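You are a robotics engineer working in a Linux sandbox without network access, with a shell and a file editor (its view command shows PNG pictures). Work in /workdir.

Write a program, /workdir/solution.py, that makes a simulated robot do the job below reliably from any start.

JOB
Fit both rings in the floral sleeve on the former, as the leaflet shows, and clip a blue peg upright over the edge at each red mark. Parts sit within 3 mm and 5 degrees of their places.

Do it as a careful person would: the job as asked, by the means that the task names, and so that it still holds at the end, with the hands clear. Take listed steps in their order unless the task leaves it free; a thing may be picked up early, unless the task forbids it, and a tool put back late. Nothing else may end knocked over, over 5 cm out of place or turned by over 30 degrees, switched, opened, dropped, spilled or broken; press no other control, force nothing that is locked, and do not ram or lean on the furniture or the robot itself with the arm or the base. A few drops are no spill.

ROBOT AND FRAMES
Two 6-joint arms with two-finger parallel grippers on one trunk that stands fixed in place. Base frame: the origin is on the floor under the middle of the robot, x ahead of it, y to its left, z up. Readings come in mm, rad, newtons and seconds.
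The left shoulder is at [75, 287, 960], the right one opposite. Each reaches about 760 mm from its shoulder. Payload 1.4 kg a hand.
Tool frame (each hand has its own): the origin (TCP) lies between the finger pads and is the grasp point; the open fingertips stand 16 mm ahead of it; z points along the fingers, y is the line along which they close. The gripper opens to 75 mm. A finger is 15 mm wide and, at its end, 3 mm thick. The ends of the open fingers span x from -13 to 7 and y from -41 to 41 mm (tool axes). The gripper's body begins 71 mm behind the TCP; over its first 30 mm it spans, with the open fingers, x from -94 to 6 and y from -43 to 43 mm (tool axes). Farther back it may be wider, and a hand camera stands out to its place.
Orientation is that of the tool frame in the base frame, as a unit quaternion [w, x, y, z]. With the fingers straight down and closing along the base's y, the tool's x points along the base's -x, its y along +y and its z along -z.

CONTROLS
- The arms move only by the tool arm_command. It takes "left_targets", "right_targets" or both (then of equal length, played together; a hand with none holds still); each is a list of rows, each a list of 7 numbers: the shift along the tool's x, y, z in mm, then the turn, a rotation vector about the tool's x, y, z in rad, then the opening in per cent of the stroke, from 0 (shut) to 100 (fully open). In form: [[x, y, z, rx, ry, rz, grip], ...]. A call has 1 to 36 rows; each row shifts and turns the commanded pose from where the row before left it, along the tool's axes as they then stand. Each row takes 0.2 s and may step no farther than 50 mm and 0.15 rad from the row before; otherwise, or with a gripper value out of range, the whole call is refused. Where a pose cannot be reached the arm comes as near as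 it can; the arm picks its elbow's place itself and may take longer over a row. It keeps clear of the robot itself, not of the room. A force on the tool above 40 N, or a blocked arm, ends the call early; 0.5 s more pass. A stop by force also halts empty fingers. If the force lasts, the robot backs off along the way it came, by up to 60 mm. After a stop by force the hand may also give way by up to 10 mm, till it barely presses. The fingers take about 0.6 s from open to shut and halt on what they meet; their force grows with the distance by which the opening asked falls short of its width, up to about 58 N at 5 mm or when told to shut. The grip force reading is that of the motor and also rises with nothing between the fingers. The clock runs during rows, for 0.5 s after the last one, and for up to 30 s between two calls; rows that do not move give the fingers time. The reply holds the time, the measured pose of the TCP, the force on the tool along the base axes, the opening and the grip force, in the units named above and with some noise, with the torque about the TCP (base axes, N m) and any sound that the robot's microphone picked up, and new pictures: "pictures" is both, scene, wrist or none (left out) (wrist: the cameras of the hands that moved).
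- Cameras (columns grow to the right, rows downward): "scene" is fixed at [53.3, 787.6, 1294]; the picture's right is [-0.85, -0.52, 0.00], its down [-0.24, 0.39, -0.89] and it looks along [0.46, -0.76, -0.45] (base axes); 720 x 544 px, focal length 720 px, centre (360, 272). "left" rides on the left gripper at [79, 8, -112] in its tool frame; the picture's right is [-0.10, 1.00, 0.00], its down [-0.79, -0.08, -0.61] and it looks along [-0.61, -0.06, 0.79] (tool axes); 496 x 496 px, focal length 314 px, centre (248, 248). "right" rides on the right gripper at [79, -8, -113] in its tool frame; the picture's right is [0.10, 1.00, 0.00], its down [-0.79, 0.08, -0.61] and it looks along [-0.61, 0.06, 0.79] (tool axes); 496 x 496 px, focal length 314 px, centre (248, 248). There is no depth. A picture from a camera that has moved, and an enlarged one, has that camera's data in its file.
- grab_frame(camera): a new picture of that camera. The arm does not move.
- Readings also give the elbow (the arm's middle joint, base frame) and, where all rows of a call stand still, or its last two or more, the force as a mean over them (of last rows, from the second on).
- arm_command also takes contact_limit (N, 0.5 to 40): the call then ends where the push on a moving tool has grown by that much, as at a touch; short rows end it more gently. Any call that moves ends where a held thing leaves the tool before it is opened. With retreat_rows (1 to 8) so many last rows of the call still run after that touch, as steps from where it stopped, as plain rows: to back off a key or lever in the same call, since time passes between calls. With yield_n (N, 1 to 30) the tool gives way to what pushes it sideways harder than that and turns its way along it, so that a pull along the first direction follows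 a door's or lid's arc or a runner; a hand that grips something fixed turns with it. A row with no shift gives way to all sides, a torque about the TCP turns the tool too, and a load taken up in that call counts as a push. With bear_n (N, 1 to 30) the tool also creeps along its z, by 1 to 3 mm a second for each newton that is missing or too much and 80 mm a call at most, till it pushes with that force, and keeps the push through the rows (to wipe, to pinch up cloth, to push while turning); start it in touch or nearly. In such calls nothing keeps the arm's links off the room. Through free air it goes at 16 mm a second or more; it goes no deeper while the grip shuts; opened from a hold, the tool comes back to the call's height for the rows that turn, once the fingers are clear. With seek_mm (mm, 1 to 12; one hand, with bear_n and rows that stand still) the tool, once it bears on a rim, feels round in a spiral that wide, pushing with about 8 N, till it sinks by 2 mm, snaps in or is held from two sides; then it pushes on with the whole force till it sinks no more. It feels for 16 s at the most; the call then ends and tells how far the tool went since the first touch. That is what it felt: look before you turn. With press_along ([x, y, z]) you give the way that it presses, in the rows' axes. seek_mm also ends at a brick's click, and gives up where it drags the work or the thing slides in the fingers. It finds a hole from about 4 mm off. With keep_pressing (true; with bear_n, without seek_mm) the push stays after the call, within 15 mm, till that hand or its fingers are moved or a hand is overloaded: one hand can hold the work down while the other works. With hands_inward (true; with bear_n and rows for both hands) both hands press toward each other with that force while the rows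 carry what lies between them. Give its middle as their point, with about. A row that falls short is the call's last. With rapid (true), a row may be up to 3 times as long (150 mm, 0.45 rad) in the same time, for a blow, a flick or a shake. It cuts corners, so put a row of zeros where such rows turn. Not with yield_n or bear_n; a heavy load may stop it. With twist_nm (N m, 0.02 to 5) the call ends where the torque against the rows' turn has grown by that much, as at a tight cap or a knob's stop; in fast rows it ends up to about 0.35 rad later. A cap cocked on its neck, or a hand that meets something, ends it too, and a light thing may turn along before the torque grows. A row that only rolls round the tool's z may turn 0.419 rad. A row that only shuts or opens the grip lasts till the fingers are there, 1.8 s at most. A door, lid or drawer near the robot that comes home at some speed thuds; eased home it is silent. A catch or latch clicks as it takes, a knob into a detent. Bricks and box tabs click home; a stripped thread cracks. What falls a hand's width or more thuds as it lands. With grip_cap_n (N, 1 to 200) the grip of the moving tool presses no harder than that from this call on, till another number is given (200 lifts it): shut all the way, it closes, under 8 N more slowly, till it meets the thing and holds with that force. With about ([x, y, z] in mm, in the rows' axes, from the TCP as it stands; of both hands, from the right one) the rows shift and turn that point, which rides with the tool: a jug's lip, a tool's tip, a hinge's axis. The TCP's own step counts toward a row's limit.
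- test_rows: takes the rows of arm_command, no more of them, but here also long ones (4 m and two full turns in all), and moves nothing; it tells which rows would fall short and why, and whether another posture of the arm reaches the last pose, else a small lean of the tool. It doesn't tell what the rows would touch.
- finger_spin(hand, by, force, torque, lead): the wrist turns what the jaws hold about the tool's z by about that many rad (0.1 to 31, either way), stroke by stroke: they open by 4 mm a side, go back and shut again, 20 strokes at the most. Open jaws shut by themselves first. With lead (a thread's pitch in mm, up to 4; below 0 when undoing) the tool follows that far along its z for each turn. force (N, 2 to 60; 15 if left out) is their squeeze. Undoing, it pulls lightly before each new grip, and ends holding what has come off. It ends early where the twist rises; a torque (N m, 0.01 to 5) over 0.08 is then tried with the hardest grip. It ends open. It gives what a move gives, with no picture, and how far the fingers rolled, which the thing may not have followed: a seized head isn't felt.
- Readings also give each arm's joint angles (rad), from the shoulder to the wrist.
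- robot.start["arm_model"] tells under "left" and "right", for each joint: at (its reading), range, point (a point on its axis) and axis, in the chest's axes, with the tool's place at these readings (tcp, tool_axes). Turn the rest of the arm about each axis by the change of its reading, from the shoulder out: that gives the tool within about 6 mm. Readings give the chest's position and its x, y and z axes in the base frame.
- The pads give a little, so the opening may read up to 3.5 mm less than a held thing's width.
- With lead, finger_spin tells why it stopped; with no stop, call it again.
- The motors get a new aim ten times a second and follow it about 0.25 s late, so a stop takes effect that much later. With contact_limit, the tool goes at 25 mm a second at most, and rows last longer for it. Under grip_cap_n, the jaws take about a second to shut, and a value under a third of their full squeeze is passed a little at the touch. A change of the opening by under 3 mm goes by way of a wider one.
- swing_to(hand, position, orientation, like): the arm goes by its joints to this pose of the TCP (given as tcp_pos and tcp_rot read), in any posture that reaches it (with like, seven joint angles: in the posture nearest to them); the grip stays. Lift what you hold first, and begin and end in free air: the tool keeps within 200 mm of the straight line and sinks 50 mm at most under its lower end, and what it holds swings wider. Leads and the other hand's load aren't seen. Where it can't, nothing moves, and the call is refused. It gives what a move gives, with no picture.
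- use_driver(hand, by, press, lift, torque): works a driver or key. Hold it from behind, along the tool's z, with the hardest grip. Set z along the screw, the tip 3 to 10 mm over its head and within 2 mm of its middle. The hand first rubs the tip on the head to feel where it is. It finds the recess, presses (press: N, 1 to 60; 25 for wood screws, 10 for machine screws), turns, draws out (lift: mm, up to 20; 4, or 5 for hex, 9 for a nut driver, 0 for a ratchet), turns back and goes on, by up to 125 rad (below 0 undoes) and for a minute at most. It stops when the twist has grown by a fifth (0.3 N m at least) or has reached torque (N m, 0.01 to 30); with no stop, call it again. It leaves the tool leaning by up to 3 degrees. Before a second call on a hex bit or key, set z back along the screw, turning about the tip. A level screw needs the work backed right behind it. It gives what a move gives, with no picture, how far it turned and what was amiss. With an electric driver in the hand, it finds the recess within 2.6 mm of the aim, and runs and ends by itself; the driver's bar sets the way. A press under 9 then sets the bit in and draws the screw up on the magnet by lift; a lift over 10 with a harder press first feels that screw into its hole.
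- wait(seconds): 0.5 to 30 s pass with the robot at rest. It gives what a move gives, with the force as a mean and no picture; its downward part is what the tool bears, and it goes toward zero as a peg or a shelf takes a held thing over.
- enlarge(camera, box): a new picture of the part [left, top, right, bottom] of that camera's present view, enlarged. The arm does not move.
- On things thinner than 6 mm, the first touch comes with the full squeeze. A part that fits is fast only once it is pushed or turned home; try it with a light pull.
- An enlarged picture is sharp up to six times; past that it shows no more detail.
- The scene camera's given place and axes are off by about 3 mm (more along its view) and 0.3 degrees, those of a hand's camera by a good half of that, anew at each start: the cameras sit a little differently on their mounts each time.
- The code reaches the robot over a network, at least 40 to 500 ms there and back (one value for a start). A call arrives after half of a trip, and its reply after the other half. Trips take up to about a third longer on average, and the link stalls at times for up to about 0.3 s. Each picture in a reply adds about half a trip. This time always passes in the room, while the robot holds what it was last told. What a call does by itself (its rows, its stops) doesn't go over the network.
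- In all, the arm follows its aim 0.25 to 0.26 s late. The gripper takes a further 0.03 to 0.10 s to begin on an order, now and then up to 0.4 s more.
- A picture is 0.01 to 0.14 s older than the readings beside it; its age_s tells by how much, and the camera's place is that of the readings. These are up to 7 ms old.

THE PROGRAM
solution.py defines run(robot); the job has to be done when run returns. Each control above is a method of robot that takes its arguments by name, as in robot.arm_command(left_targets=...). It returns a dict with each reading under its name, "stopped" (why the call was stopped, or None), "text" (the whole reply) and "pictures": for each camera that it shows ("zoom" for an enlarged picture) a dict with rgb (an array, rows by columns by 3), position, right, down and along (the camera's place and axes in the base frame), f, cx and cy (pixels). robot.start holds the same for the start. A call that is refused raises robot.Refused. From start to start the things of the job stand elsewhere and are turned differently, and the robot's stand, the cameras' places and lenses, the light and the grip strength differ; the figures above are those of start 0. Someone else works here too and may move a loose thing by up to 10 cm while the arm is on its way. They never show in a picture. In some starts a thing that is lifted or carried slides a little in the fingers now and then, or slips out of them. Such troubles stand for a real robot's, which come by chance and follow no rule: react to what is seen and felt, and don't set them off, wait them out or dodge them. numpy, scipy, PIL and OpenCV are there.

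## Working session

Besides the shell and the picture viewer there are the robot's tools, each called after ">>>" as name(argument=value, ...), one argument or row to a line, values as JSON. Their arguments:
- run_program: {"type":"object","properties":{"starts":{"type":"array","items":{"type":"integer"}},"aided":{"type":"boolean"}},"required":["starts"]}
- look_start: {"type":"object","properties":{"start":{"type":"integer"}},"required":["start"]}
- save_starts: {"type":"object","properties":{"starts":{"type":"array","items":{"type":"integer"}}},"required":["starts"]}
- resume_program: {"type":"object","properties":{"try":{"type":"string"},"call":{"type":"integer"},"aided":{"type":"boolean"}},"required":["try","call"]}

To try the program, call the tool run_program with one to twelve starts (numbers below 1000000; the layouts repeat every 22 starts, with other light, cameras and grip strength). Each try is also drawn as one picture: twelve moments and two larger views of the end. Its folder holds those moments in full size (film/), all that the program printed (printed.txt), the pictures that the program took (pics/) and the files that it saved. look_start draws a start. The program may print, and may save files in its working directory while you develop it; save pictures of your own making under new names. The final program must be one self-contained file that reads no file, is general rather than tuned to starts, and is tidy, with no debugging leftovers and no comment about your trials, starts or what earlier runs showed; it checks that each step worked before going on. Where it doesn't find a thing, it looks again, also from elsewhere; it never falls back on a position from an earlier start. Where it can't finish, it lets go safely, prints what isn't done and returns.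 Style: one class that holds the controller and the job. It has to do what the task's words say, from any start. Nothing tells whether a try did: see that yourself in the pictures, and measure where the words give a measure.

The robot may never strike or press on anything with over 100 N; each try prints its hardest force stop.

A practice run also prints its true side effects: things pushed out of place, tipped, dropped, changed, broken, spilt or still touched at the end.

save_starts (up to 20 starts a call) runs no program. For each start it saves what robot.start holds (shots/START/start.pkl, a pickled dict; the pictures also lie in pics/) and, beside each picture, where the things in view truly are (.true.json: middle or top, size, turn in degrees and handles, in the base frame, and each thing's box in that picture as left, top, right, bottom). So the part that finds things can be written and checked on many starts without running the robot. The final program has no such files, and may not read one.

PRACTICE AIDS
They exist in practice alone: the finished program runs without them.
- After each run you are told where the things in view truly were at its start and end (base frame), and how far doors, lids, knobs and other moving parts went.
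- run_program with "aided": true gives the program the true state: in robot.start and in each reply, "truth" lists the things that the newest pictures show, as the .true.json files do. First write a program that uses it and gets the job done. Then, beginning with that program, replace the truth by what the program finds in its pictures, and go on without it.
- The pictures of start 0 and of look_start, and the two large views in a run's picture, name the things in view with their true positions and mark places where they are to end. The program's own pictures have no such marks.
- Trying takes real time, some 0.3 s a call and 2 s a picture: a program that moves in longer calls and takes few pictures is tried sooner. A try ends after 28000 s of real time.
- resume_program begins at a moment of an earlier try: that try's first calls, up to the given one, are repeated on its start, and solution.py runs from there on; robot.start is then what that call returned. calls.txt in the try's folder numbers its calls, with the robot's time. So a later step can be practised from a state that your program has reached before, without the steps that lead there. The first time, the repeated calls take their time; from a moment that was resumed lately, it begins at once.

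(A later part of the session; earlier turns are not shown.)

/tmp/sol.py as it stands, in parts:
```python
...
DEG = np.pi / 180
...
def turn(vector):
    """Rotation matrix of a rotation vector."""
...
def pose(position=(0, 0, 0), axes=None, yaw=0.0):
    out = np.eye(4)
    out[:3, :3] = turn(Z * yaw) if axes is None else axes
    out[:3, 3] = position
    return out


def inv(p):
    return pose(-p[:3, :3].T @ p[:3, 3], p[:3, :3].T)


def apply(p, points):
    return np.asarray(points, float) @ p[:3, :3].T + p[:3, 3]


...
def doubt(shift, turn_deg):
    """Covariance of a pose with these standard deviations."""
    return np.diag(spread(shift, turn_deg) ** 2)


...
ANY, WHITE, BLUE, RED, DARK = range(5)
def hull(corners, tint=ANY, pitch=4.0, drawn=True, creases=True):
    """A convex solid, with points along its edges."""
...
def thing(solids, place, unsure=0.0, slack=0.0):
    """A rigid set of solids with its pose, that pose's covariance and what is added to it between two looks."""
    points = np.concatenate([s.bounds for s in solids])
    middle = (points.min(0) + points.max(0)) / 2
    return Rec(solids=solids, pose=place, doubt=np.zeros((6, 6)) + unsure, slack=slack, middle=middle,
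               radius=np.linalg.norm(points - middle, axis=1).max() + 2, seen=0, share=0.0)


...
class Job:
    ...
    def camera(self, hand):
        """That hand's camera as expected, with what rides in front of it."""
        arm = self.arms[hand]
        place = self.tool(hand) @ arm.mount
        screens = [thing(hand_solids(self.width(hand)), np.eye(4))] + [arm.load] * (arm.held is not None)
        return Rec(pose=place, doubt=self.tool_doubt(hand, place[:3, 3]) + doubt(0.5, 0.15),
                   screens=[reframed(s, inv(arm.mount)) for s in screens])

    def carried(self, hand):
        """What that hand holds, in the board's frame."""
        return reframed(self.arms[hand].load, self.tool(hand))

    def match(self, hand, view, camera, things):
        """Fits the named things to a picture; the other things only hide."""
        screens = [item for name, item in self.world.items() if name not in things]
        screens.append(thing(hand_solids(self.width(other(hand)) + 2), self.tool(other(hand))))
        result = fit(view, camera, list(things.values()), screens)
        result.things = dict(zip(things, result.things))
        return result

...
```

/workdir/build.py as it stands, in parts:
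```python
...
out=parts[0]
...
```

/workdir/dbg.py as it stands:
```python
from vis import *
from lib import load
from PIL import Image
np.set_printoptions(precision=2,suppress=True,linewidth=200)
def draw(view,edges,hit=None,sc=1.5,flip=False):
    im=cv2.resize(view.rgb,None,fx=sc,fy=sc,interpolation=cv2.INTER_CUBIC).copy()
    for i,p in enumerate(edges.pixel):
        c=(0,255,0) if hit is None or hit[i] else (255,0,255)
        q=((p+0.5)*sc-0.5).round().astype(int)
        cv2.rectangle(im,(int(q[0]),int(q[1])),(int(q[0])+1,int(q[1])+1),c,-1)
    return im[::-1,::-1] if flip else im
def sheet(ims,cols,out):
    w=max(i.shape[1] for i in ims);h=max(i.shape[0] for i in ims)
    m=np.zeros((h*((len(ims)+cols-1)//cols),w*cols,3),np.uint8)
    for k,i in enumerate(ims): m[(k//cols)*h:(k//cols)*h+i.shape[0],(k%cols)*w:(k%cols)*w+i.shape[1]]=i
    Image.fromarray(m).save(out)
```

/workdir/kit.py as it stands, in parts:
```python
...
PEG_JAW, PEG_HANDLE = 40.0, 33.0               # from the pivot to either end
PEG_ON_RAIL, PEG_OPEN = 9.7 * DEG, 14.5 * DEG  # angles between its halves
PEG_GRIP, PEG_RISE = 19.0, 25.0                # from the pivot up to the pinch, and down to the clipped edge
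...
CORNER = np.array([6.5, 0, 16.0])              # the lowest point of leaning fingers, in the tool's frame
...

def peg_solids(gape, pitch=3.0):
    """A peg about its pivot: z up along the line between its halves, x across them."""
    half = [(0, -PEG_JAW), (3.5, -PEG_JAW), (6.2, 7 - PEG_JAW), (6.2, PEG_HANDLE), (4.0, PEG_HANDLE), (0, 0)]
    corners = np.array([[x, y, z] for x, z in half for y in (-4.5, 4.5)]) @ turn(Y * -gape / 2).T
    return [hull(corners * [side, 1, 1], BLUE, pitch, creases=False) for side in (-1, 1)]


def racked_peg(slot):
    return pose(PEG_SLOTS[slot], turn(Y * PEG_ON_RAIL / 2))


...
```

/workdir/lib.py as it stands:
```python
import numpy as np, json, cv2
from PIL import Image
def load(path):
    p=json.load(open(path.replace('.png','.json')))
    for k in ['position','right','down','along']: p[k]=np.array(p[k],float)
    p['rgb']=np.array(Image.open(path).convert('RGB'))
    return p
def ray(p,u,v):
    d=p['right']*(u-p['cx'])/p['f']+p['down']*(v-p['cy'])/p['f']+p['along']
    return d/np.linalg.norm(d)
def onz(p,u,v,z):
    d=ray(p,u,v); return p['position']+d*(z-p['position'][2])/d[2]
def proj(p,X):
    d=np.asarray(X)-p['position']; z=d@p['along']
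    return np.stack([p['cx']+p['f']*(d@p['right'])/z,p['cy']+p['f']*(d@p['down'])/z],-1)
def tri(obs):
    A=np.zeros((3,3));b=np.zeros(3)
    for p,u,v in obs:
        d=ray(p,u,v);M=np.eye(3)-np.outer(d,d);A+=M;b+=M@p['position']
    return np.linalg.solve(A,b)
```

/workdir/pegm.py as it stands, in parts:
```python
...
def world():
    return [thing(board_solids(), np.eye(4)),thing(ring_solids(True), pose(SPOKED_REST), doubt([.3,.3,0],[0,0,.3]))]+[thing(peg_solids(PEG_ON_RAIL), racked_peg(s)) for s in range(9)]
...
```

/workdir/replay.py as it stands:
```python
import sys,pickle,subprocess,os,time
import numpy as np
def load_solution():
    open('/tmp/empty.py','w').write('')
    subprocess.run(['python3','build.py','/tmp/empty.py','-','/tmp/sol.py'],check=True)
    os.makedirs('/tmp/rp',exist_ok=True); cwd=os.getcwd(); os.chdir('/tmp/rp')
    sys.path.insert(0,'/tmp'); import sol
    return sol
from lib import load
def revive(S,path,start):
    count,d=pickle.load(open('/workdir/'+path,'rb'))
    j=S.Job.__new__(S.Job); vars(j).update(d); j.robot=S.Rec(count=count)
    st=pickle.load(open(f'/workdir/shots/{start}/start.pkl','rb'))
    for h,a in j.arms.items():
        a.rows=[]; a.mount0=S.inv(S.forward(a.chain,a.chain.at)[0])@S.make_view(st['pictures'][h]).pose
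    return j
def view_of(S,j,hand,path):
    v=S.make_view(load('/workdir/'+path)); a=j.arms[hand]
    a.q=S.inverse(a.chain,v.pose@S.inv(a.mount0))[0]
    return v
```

View /tmp/a.png

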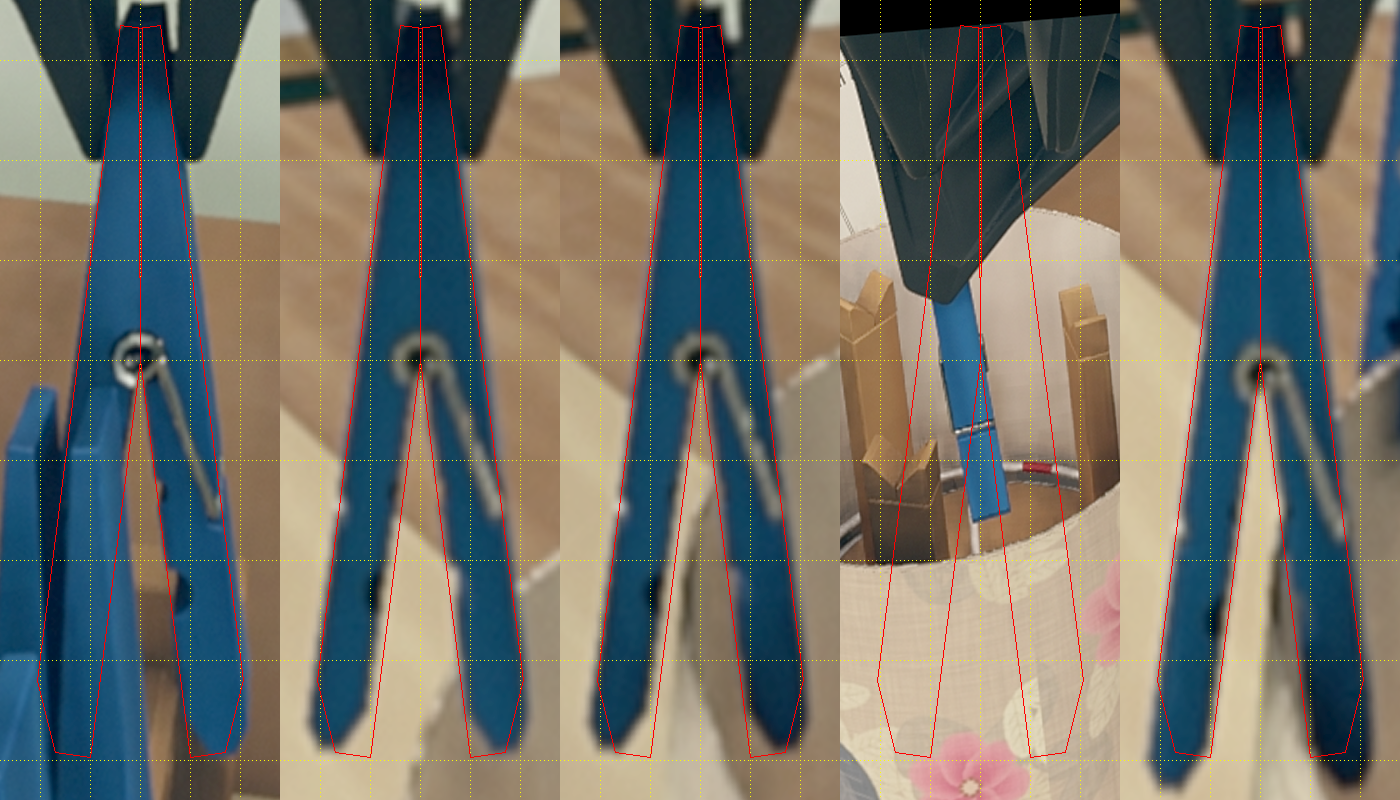

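```bash
cd /workdir && cat pegm.py leaf.py; ls pics | head -30; ls start0 start0/pics; cat shots/0/*scene*.true.json 2>/dev/null | head -c 3000; ls shots/0 shots/0/pics
```

```text
from dbg import *
from kit import *
D='runs/008_start3/pics/'
def world():
    return [thing(board_solids(), np.eye(4)),thing(ring_solids(True), pose(SPOKED_REST), doubt([.3,.3,0],[0,0,.3]))]+[thing(peg_solids(PEG_ON_RAIL), racked_peg(s)) for s in range(9)]
def rect(view,cam,y,out=None):
    xs=np.arange(-195,-155,1/14.); zs=np.arange(95,10,-1/14.)
    U,V=np.meshgrid(xs,zs); P=np.stack([U,0*U+y,V],-1)
    im=cv2.remap(view.rgb,project(view,cam,P).astype(np.float32),None,cv2.INTER_CUBIC)
    return im
def grid(im):
    im=np.clip(255*(im/220.)**0.7,0,255).astype(np.uint8)
    for x in range(-195,-155,5):
        im[::6,int((x+195)*14)]=(255,255,0); cv2.putText(im,str(x),(int((x+195)*14),12),0,0.4,(255,255,255))
    for z in range(90,10,-5):
        im[int((95-z)*14),::6]=(255,255,0); cv2.putText(im,str(z),(0,int((95-z)*14)),0,0.4,(255,255,255))
    return im
ims=[]
for full,zs,C in (('024_left',['025_zoom','026_zoom','027_zoom'],[[0.99,-0.08,-0.06,-160.8],[-0.07,-0.12,-0.99,54.5],[0.07,0.99,-0.13,133.61]]),('029_left',['030_zoom'],[[0.96,-0.03,0.27,-223.46],[0.27,-0.14,-0.95,48.89],[0.07,0.99,-0.13,129.94]])):
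    C=np.array(C); c=pose(C[:,3],Rotation.from_matrix(C[:,:3]).as_matrix())
    v=make_view(load(D+full+'.png'))
    r=fit(v,Rec(pose=c,doubt=doubt(2,0.6),screens=[]),world()); print(r.score,r.camera.pose[:3,3])
    im=None
    for z in zs:
        a=rect(make_view(load(D+z+'.png')),r.camera.pose,-131.5)
        if im is None: im=a
        else: m=a.sum(2)>0; im[m]=a[m]
    ims.append(grid(im))
    Image.fromarray(draw(v,r.edges,r.edges.hit,2.2,True)).save('m1.png')
sheet(ims,2,'m0.png')
from dbg import *
from lib import ray
p=load('runs/009_start3/pics/014_zoom.png')
def R(x,y): return ray(p,496-x/1.3,496-(y-644)/1.3)
top=np.cross(R(72,665),R(556,745)); bot=np.cross(R(0,1000),R(494,1120))
left=np.cross(R(72,665),R(0,915)); right=np.cross(R(556,745),R(494,1120))
u=unit(np.cross(top,bot)); v=unit(np.cross(left,right)); print(u,v,u@v)
if u[1]>0: u=-u
if v[2]>0: v=-v
v=unit(v-u*(u@v))
n=np.cross(u,v); c=R(265,890)*300
def rect(q,out):
    s=np.linspace(-62,62,1240); U,V=np.meshgrid(s*0.8,s); U,V=np.meshgrid(s[140:1100],s)
    X=c+U[...,None]*u+V[...,None]*v
    z=X@q['along']; px=np.stack([q['cx']-.5+q['f']*(X@q['right'])/z,q['cy']-.5+q['f']*(X@q['down'])/z],-1).astype(np.float32)
    return cv2.remap(q['rgb'],px,None,cv2.INTER_CUBIC)
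a=rect(p,0); b=rect(load('runs/009_start3/pics/015_zoom.png'),0)
m=b.sum(2)>0; a[m]=b[m]
a=np.clip(255*(a/200.)**0.7,0,255).astype(np.uint8)
Image.fromarray(a).save('m0.png')
start0:
pics

start0/pics:
000_left.json
000_left.png
000_right.json
000_right.png
000_scene.json
000_scene.png
shots/0:
pics
start.pkl

shots/0/pics:
000_left.json
000_left.png
000_left.true.json
000_right.json
000_right.png
000_right.true.json
000_scene.json
000_scene.png
000_scene.true.json
```

```bash
cd /workdir && python3 leaf.py && ls runs/009_start3/pics | grep png | tr '\n' ' '; python3 -c "
import json
d=json.load(open('shots/0/pics/000_scene.true.json'))
for x in (d if isinstance(d,list) else d.get('things',d))[:7]: print(x)"
```

```text
[-0.16  0.99  0.01] [-0.53 -0.08 -0.84] -0.006573526883101813
011_zoom.png 013_right.png 014_zoom.png 015_zoom.png 016_zoom.png {'name': 'plain ring', 'centre': [529.0, 385.0, 767.0], 'size': [146.0, 146.0, 3.0], 'yaw': -90.0, 'tilt': 0, 'foot_top_z': [766.0, 769.0], 'box': [97, 417, 240, 514]}
{'name': 'floral sleeve', 'centre': [634.0, 230.0, 807.0], 'size': [150.0, 150.0, 110.0], 'yaw': -90.0, 'tilt': 0, 'foot_top_z': [752.0, 862.0], 'box': [125, 269, 256, 407]}
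{'name': 'spoked ring', 'centre': [629.0, -200.0, 773.0], 'size': [146.0, 146.0, 14.0], 'yaw': -90.0, 'tilt': 0, 'foot_top_z': [766.0, 780.0], 'box': [328, 226, 413, 262]}
{'name': 'blue peg', 'centre': [462.0, -96.0, 806.0], 'size': [73.0, 6.0, 9.0], 'yaw': 0.0, 'tilt': 90, 'foot_top_z': [769.0, 842.0], 'box': [427, 245, 434, 286]}
{'name': 'blue peg', 'centre': [462.0, -127.0, 806.0], 'size': [73.0, 6.0, 9.0], 'yaw': 0.0, 'tilt': 90, 'foot_top_z': [769.0, 842.0], 'box': [438, 238, 443, 276]}
{'name': 'blue peg', 'centre': [462.0, -158.0, 806.0], 'size': [73.0, 6.0, 9.0], 'yaw': 0.0, 'tilt': 90, 'foot_top_z': [769.0, 842.0], 'box': [446, 231, 452, 268]}
{'name': 'blue peg', 'centre': [462.0, -189.0, 806.0], 'size': [73.0, 6.0, 9.0], 'yaw': 0.0, 'tilt': 90, 'foot_top_z': [769.0, 842.0], 'box': [455, 224, 460, 261]}
```

View /workdir/m0.png

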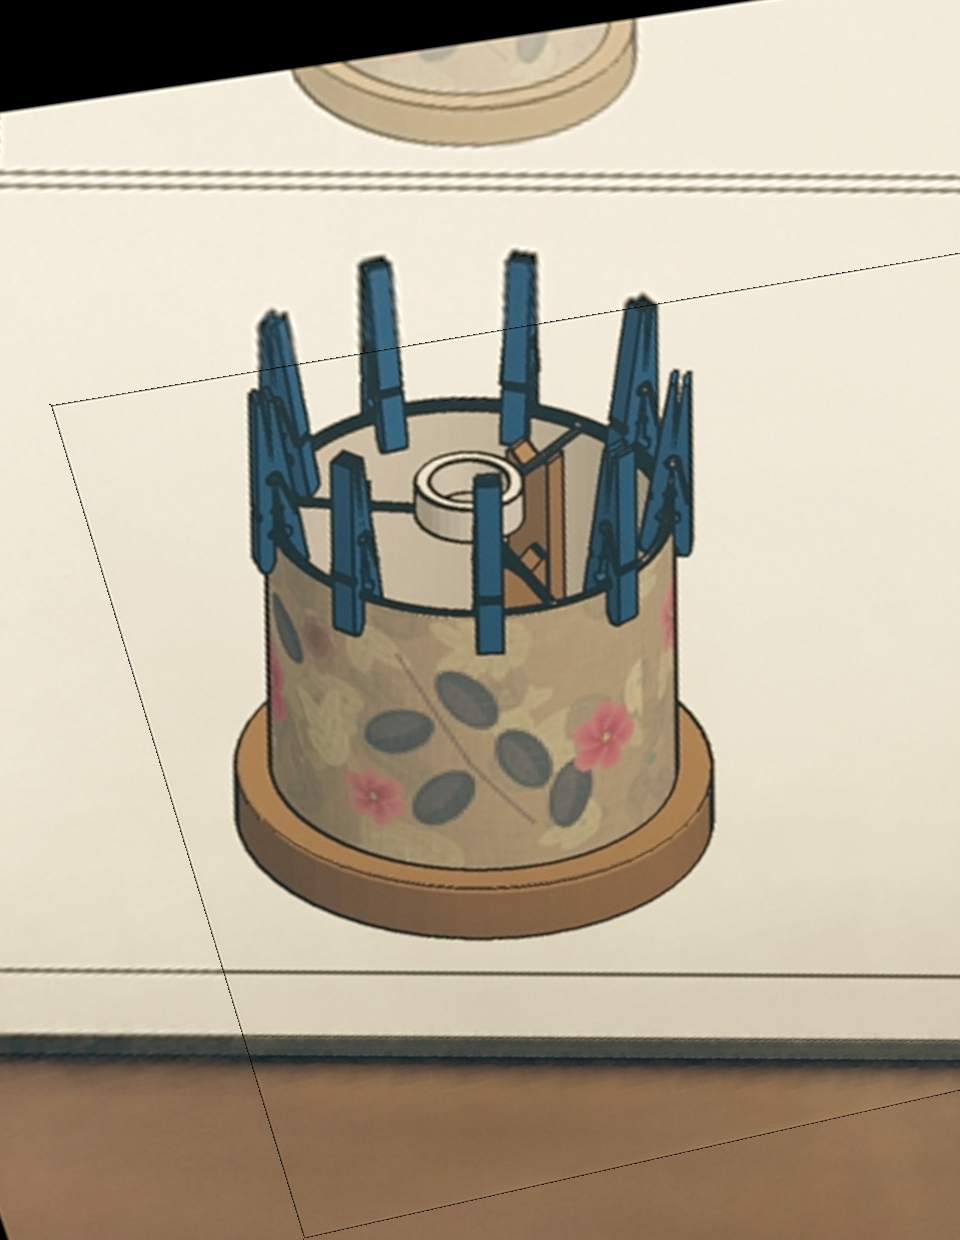

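```bash
cd /workdir && python3 - <<'EOF'
s=open('kit.py').read()
a=s.index('def peg_solids'); b=s.index('def racked_peg')
s=s[:a]+'''def peg_solids(gape, place=np.eye(4)):
    """A peg about its pivot: z up along the line between its halves, x across them."""
    half = [(0.2, 5 - PEG_JAW), (3.1, 0.4 - PEG_JAW), (4.7, 0.4 - PEG_JAW), (6, 3 - PEG_JAW), (6, PEG_HANDLE),
            (4.2, PEG_HANDLE), (0.2, 0)]
    corners = np.array([[x, y, z] for x, z in half for y in (-4.5, 4.5)]) @ turn(Y * -gape / 2).T
    return [hull(apply(place, corners * [side, 1, 1]), BLUE, 3.0, creases=False) for side in (-1, 1)]


'''+s[b:]
s=s.replace("PEG_ON_RAIL, PEG_OPEN = 9.7 * DEG, 14.5 * DEG","PEG_ON_RAIL, PEG_OPEN = 9.7 * DEG, 15.5 * DEG")
open('kit.py','w').write(s)
EOF
cat > t2.py <<'EOF'
from replay import *
S=load_solution(); from sol import *
P='runs/014_start4/pics/'
for st,pics in (('151',('179_zoom','183_right','192_right')),('195',('241_right',))):
    j=revive(S,f'runs/014_start4/state_{st}_picked.pkl',4); a=j.arms['right']
    for p in pics:
        v=view_of(S,j,'right',P+p+'.png'); out=[]
        for g in (13.5,14.5,15.5,16.5,17.5):
            cam=j.camera('right'); cam.doubt=np.zeros((6,6)); cam.screens=cam.screens[:1]
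            ld=j.carried('right'); r=j.match('right',v,cam,{'load':thing(peg_solids(g*DEG),ld.pose,doubt(1,2))})
            out.append(f"{r.score:.2f}/{r.things['load'].share:.2f}")
        print(p,*out)
j=revive(S,'runs/013_start4/state_123_fit_spoked_ring.pkl',4)
for p in ('168_right','176_right'):
    v=view_of(S,j,'right',P+p+'.png'); out=[]
    for g in (7,8,9,9.7,10.5):
        S.PEG_ON_RAIL=g*DEG
        for k in range(9): j.world[k]=thing(peg_solids(g*DEG),racked_peg(k))
        r=j.match('right',v,j.camera('right'),j.world); out.append(f"{r.score:.2f} {apply(r.camera.pose@inv(j.arms['right'].mount),CORNER).round(1)}")
    print(p,*out)
EOF
python3 t2.py
```

```text
179_zoom 0.61/0.76 0.64/0.81 0.63/0.80 0.52/0.65 0.50/0.64
183_right 0.55/0.71 0.59/0.71 0.54/0.70 0.50/0.70 0.50/0.65
192_right 0.59/0.73 0.61/0.75 0.56/0.67 0.51/0.70 0.50/0.65
241_right 0.59/0.74 0.61/0.77 0.51/0.65 0.50/0.66 0.54/0.68
168_right 0.51 [-177.9 -382.6   98.6] 0.55 [-177.7 -383.5   98.2] 0.65 [-177.8 -381.3   98.3] 0.64 [-177.6 -382.2   97.7] 0.62 [-177.2 -383.8   97.2]
176_right 0.45 [-175.  -384.1   75.1] 0.50 [-175.  -383.8   75.4] 0.59 [-175.  -383.7   75.4] 0.60 [-175.  -384.1   75.1] 0.60 [-174.9 -384.2   75.2]
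```

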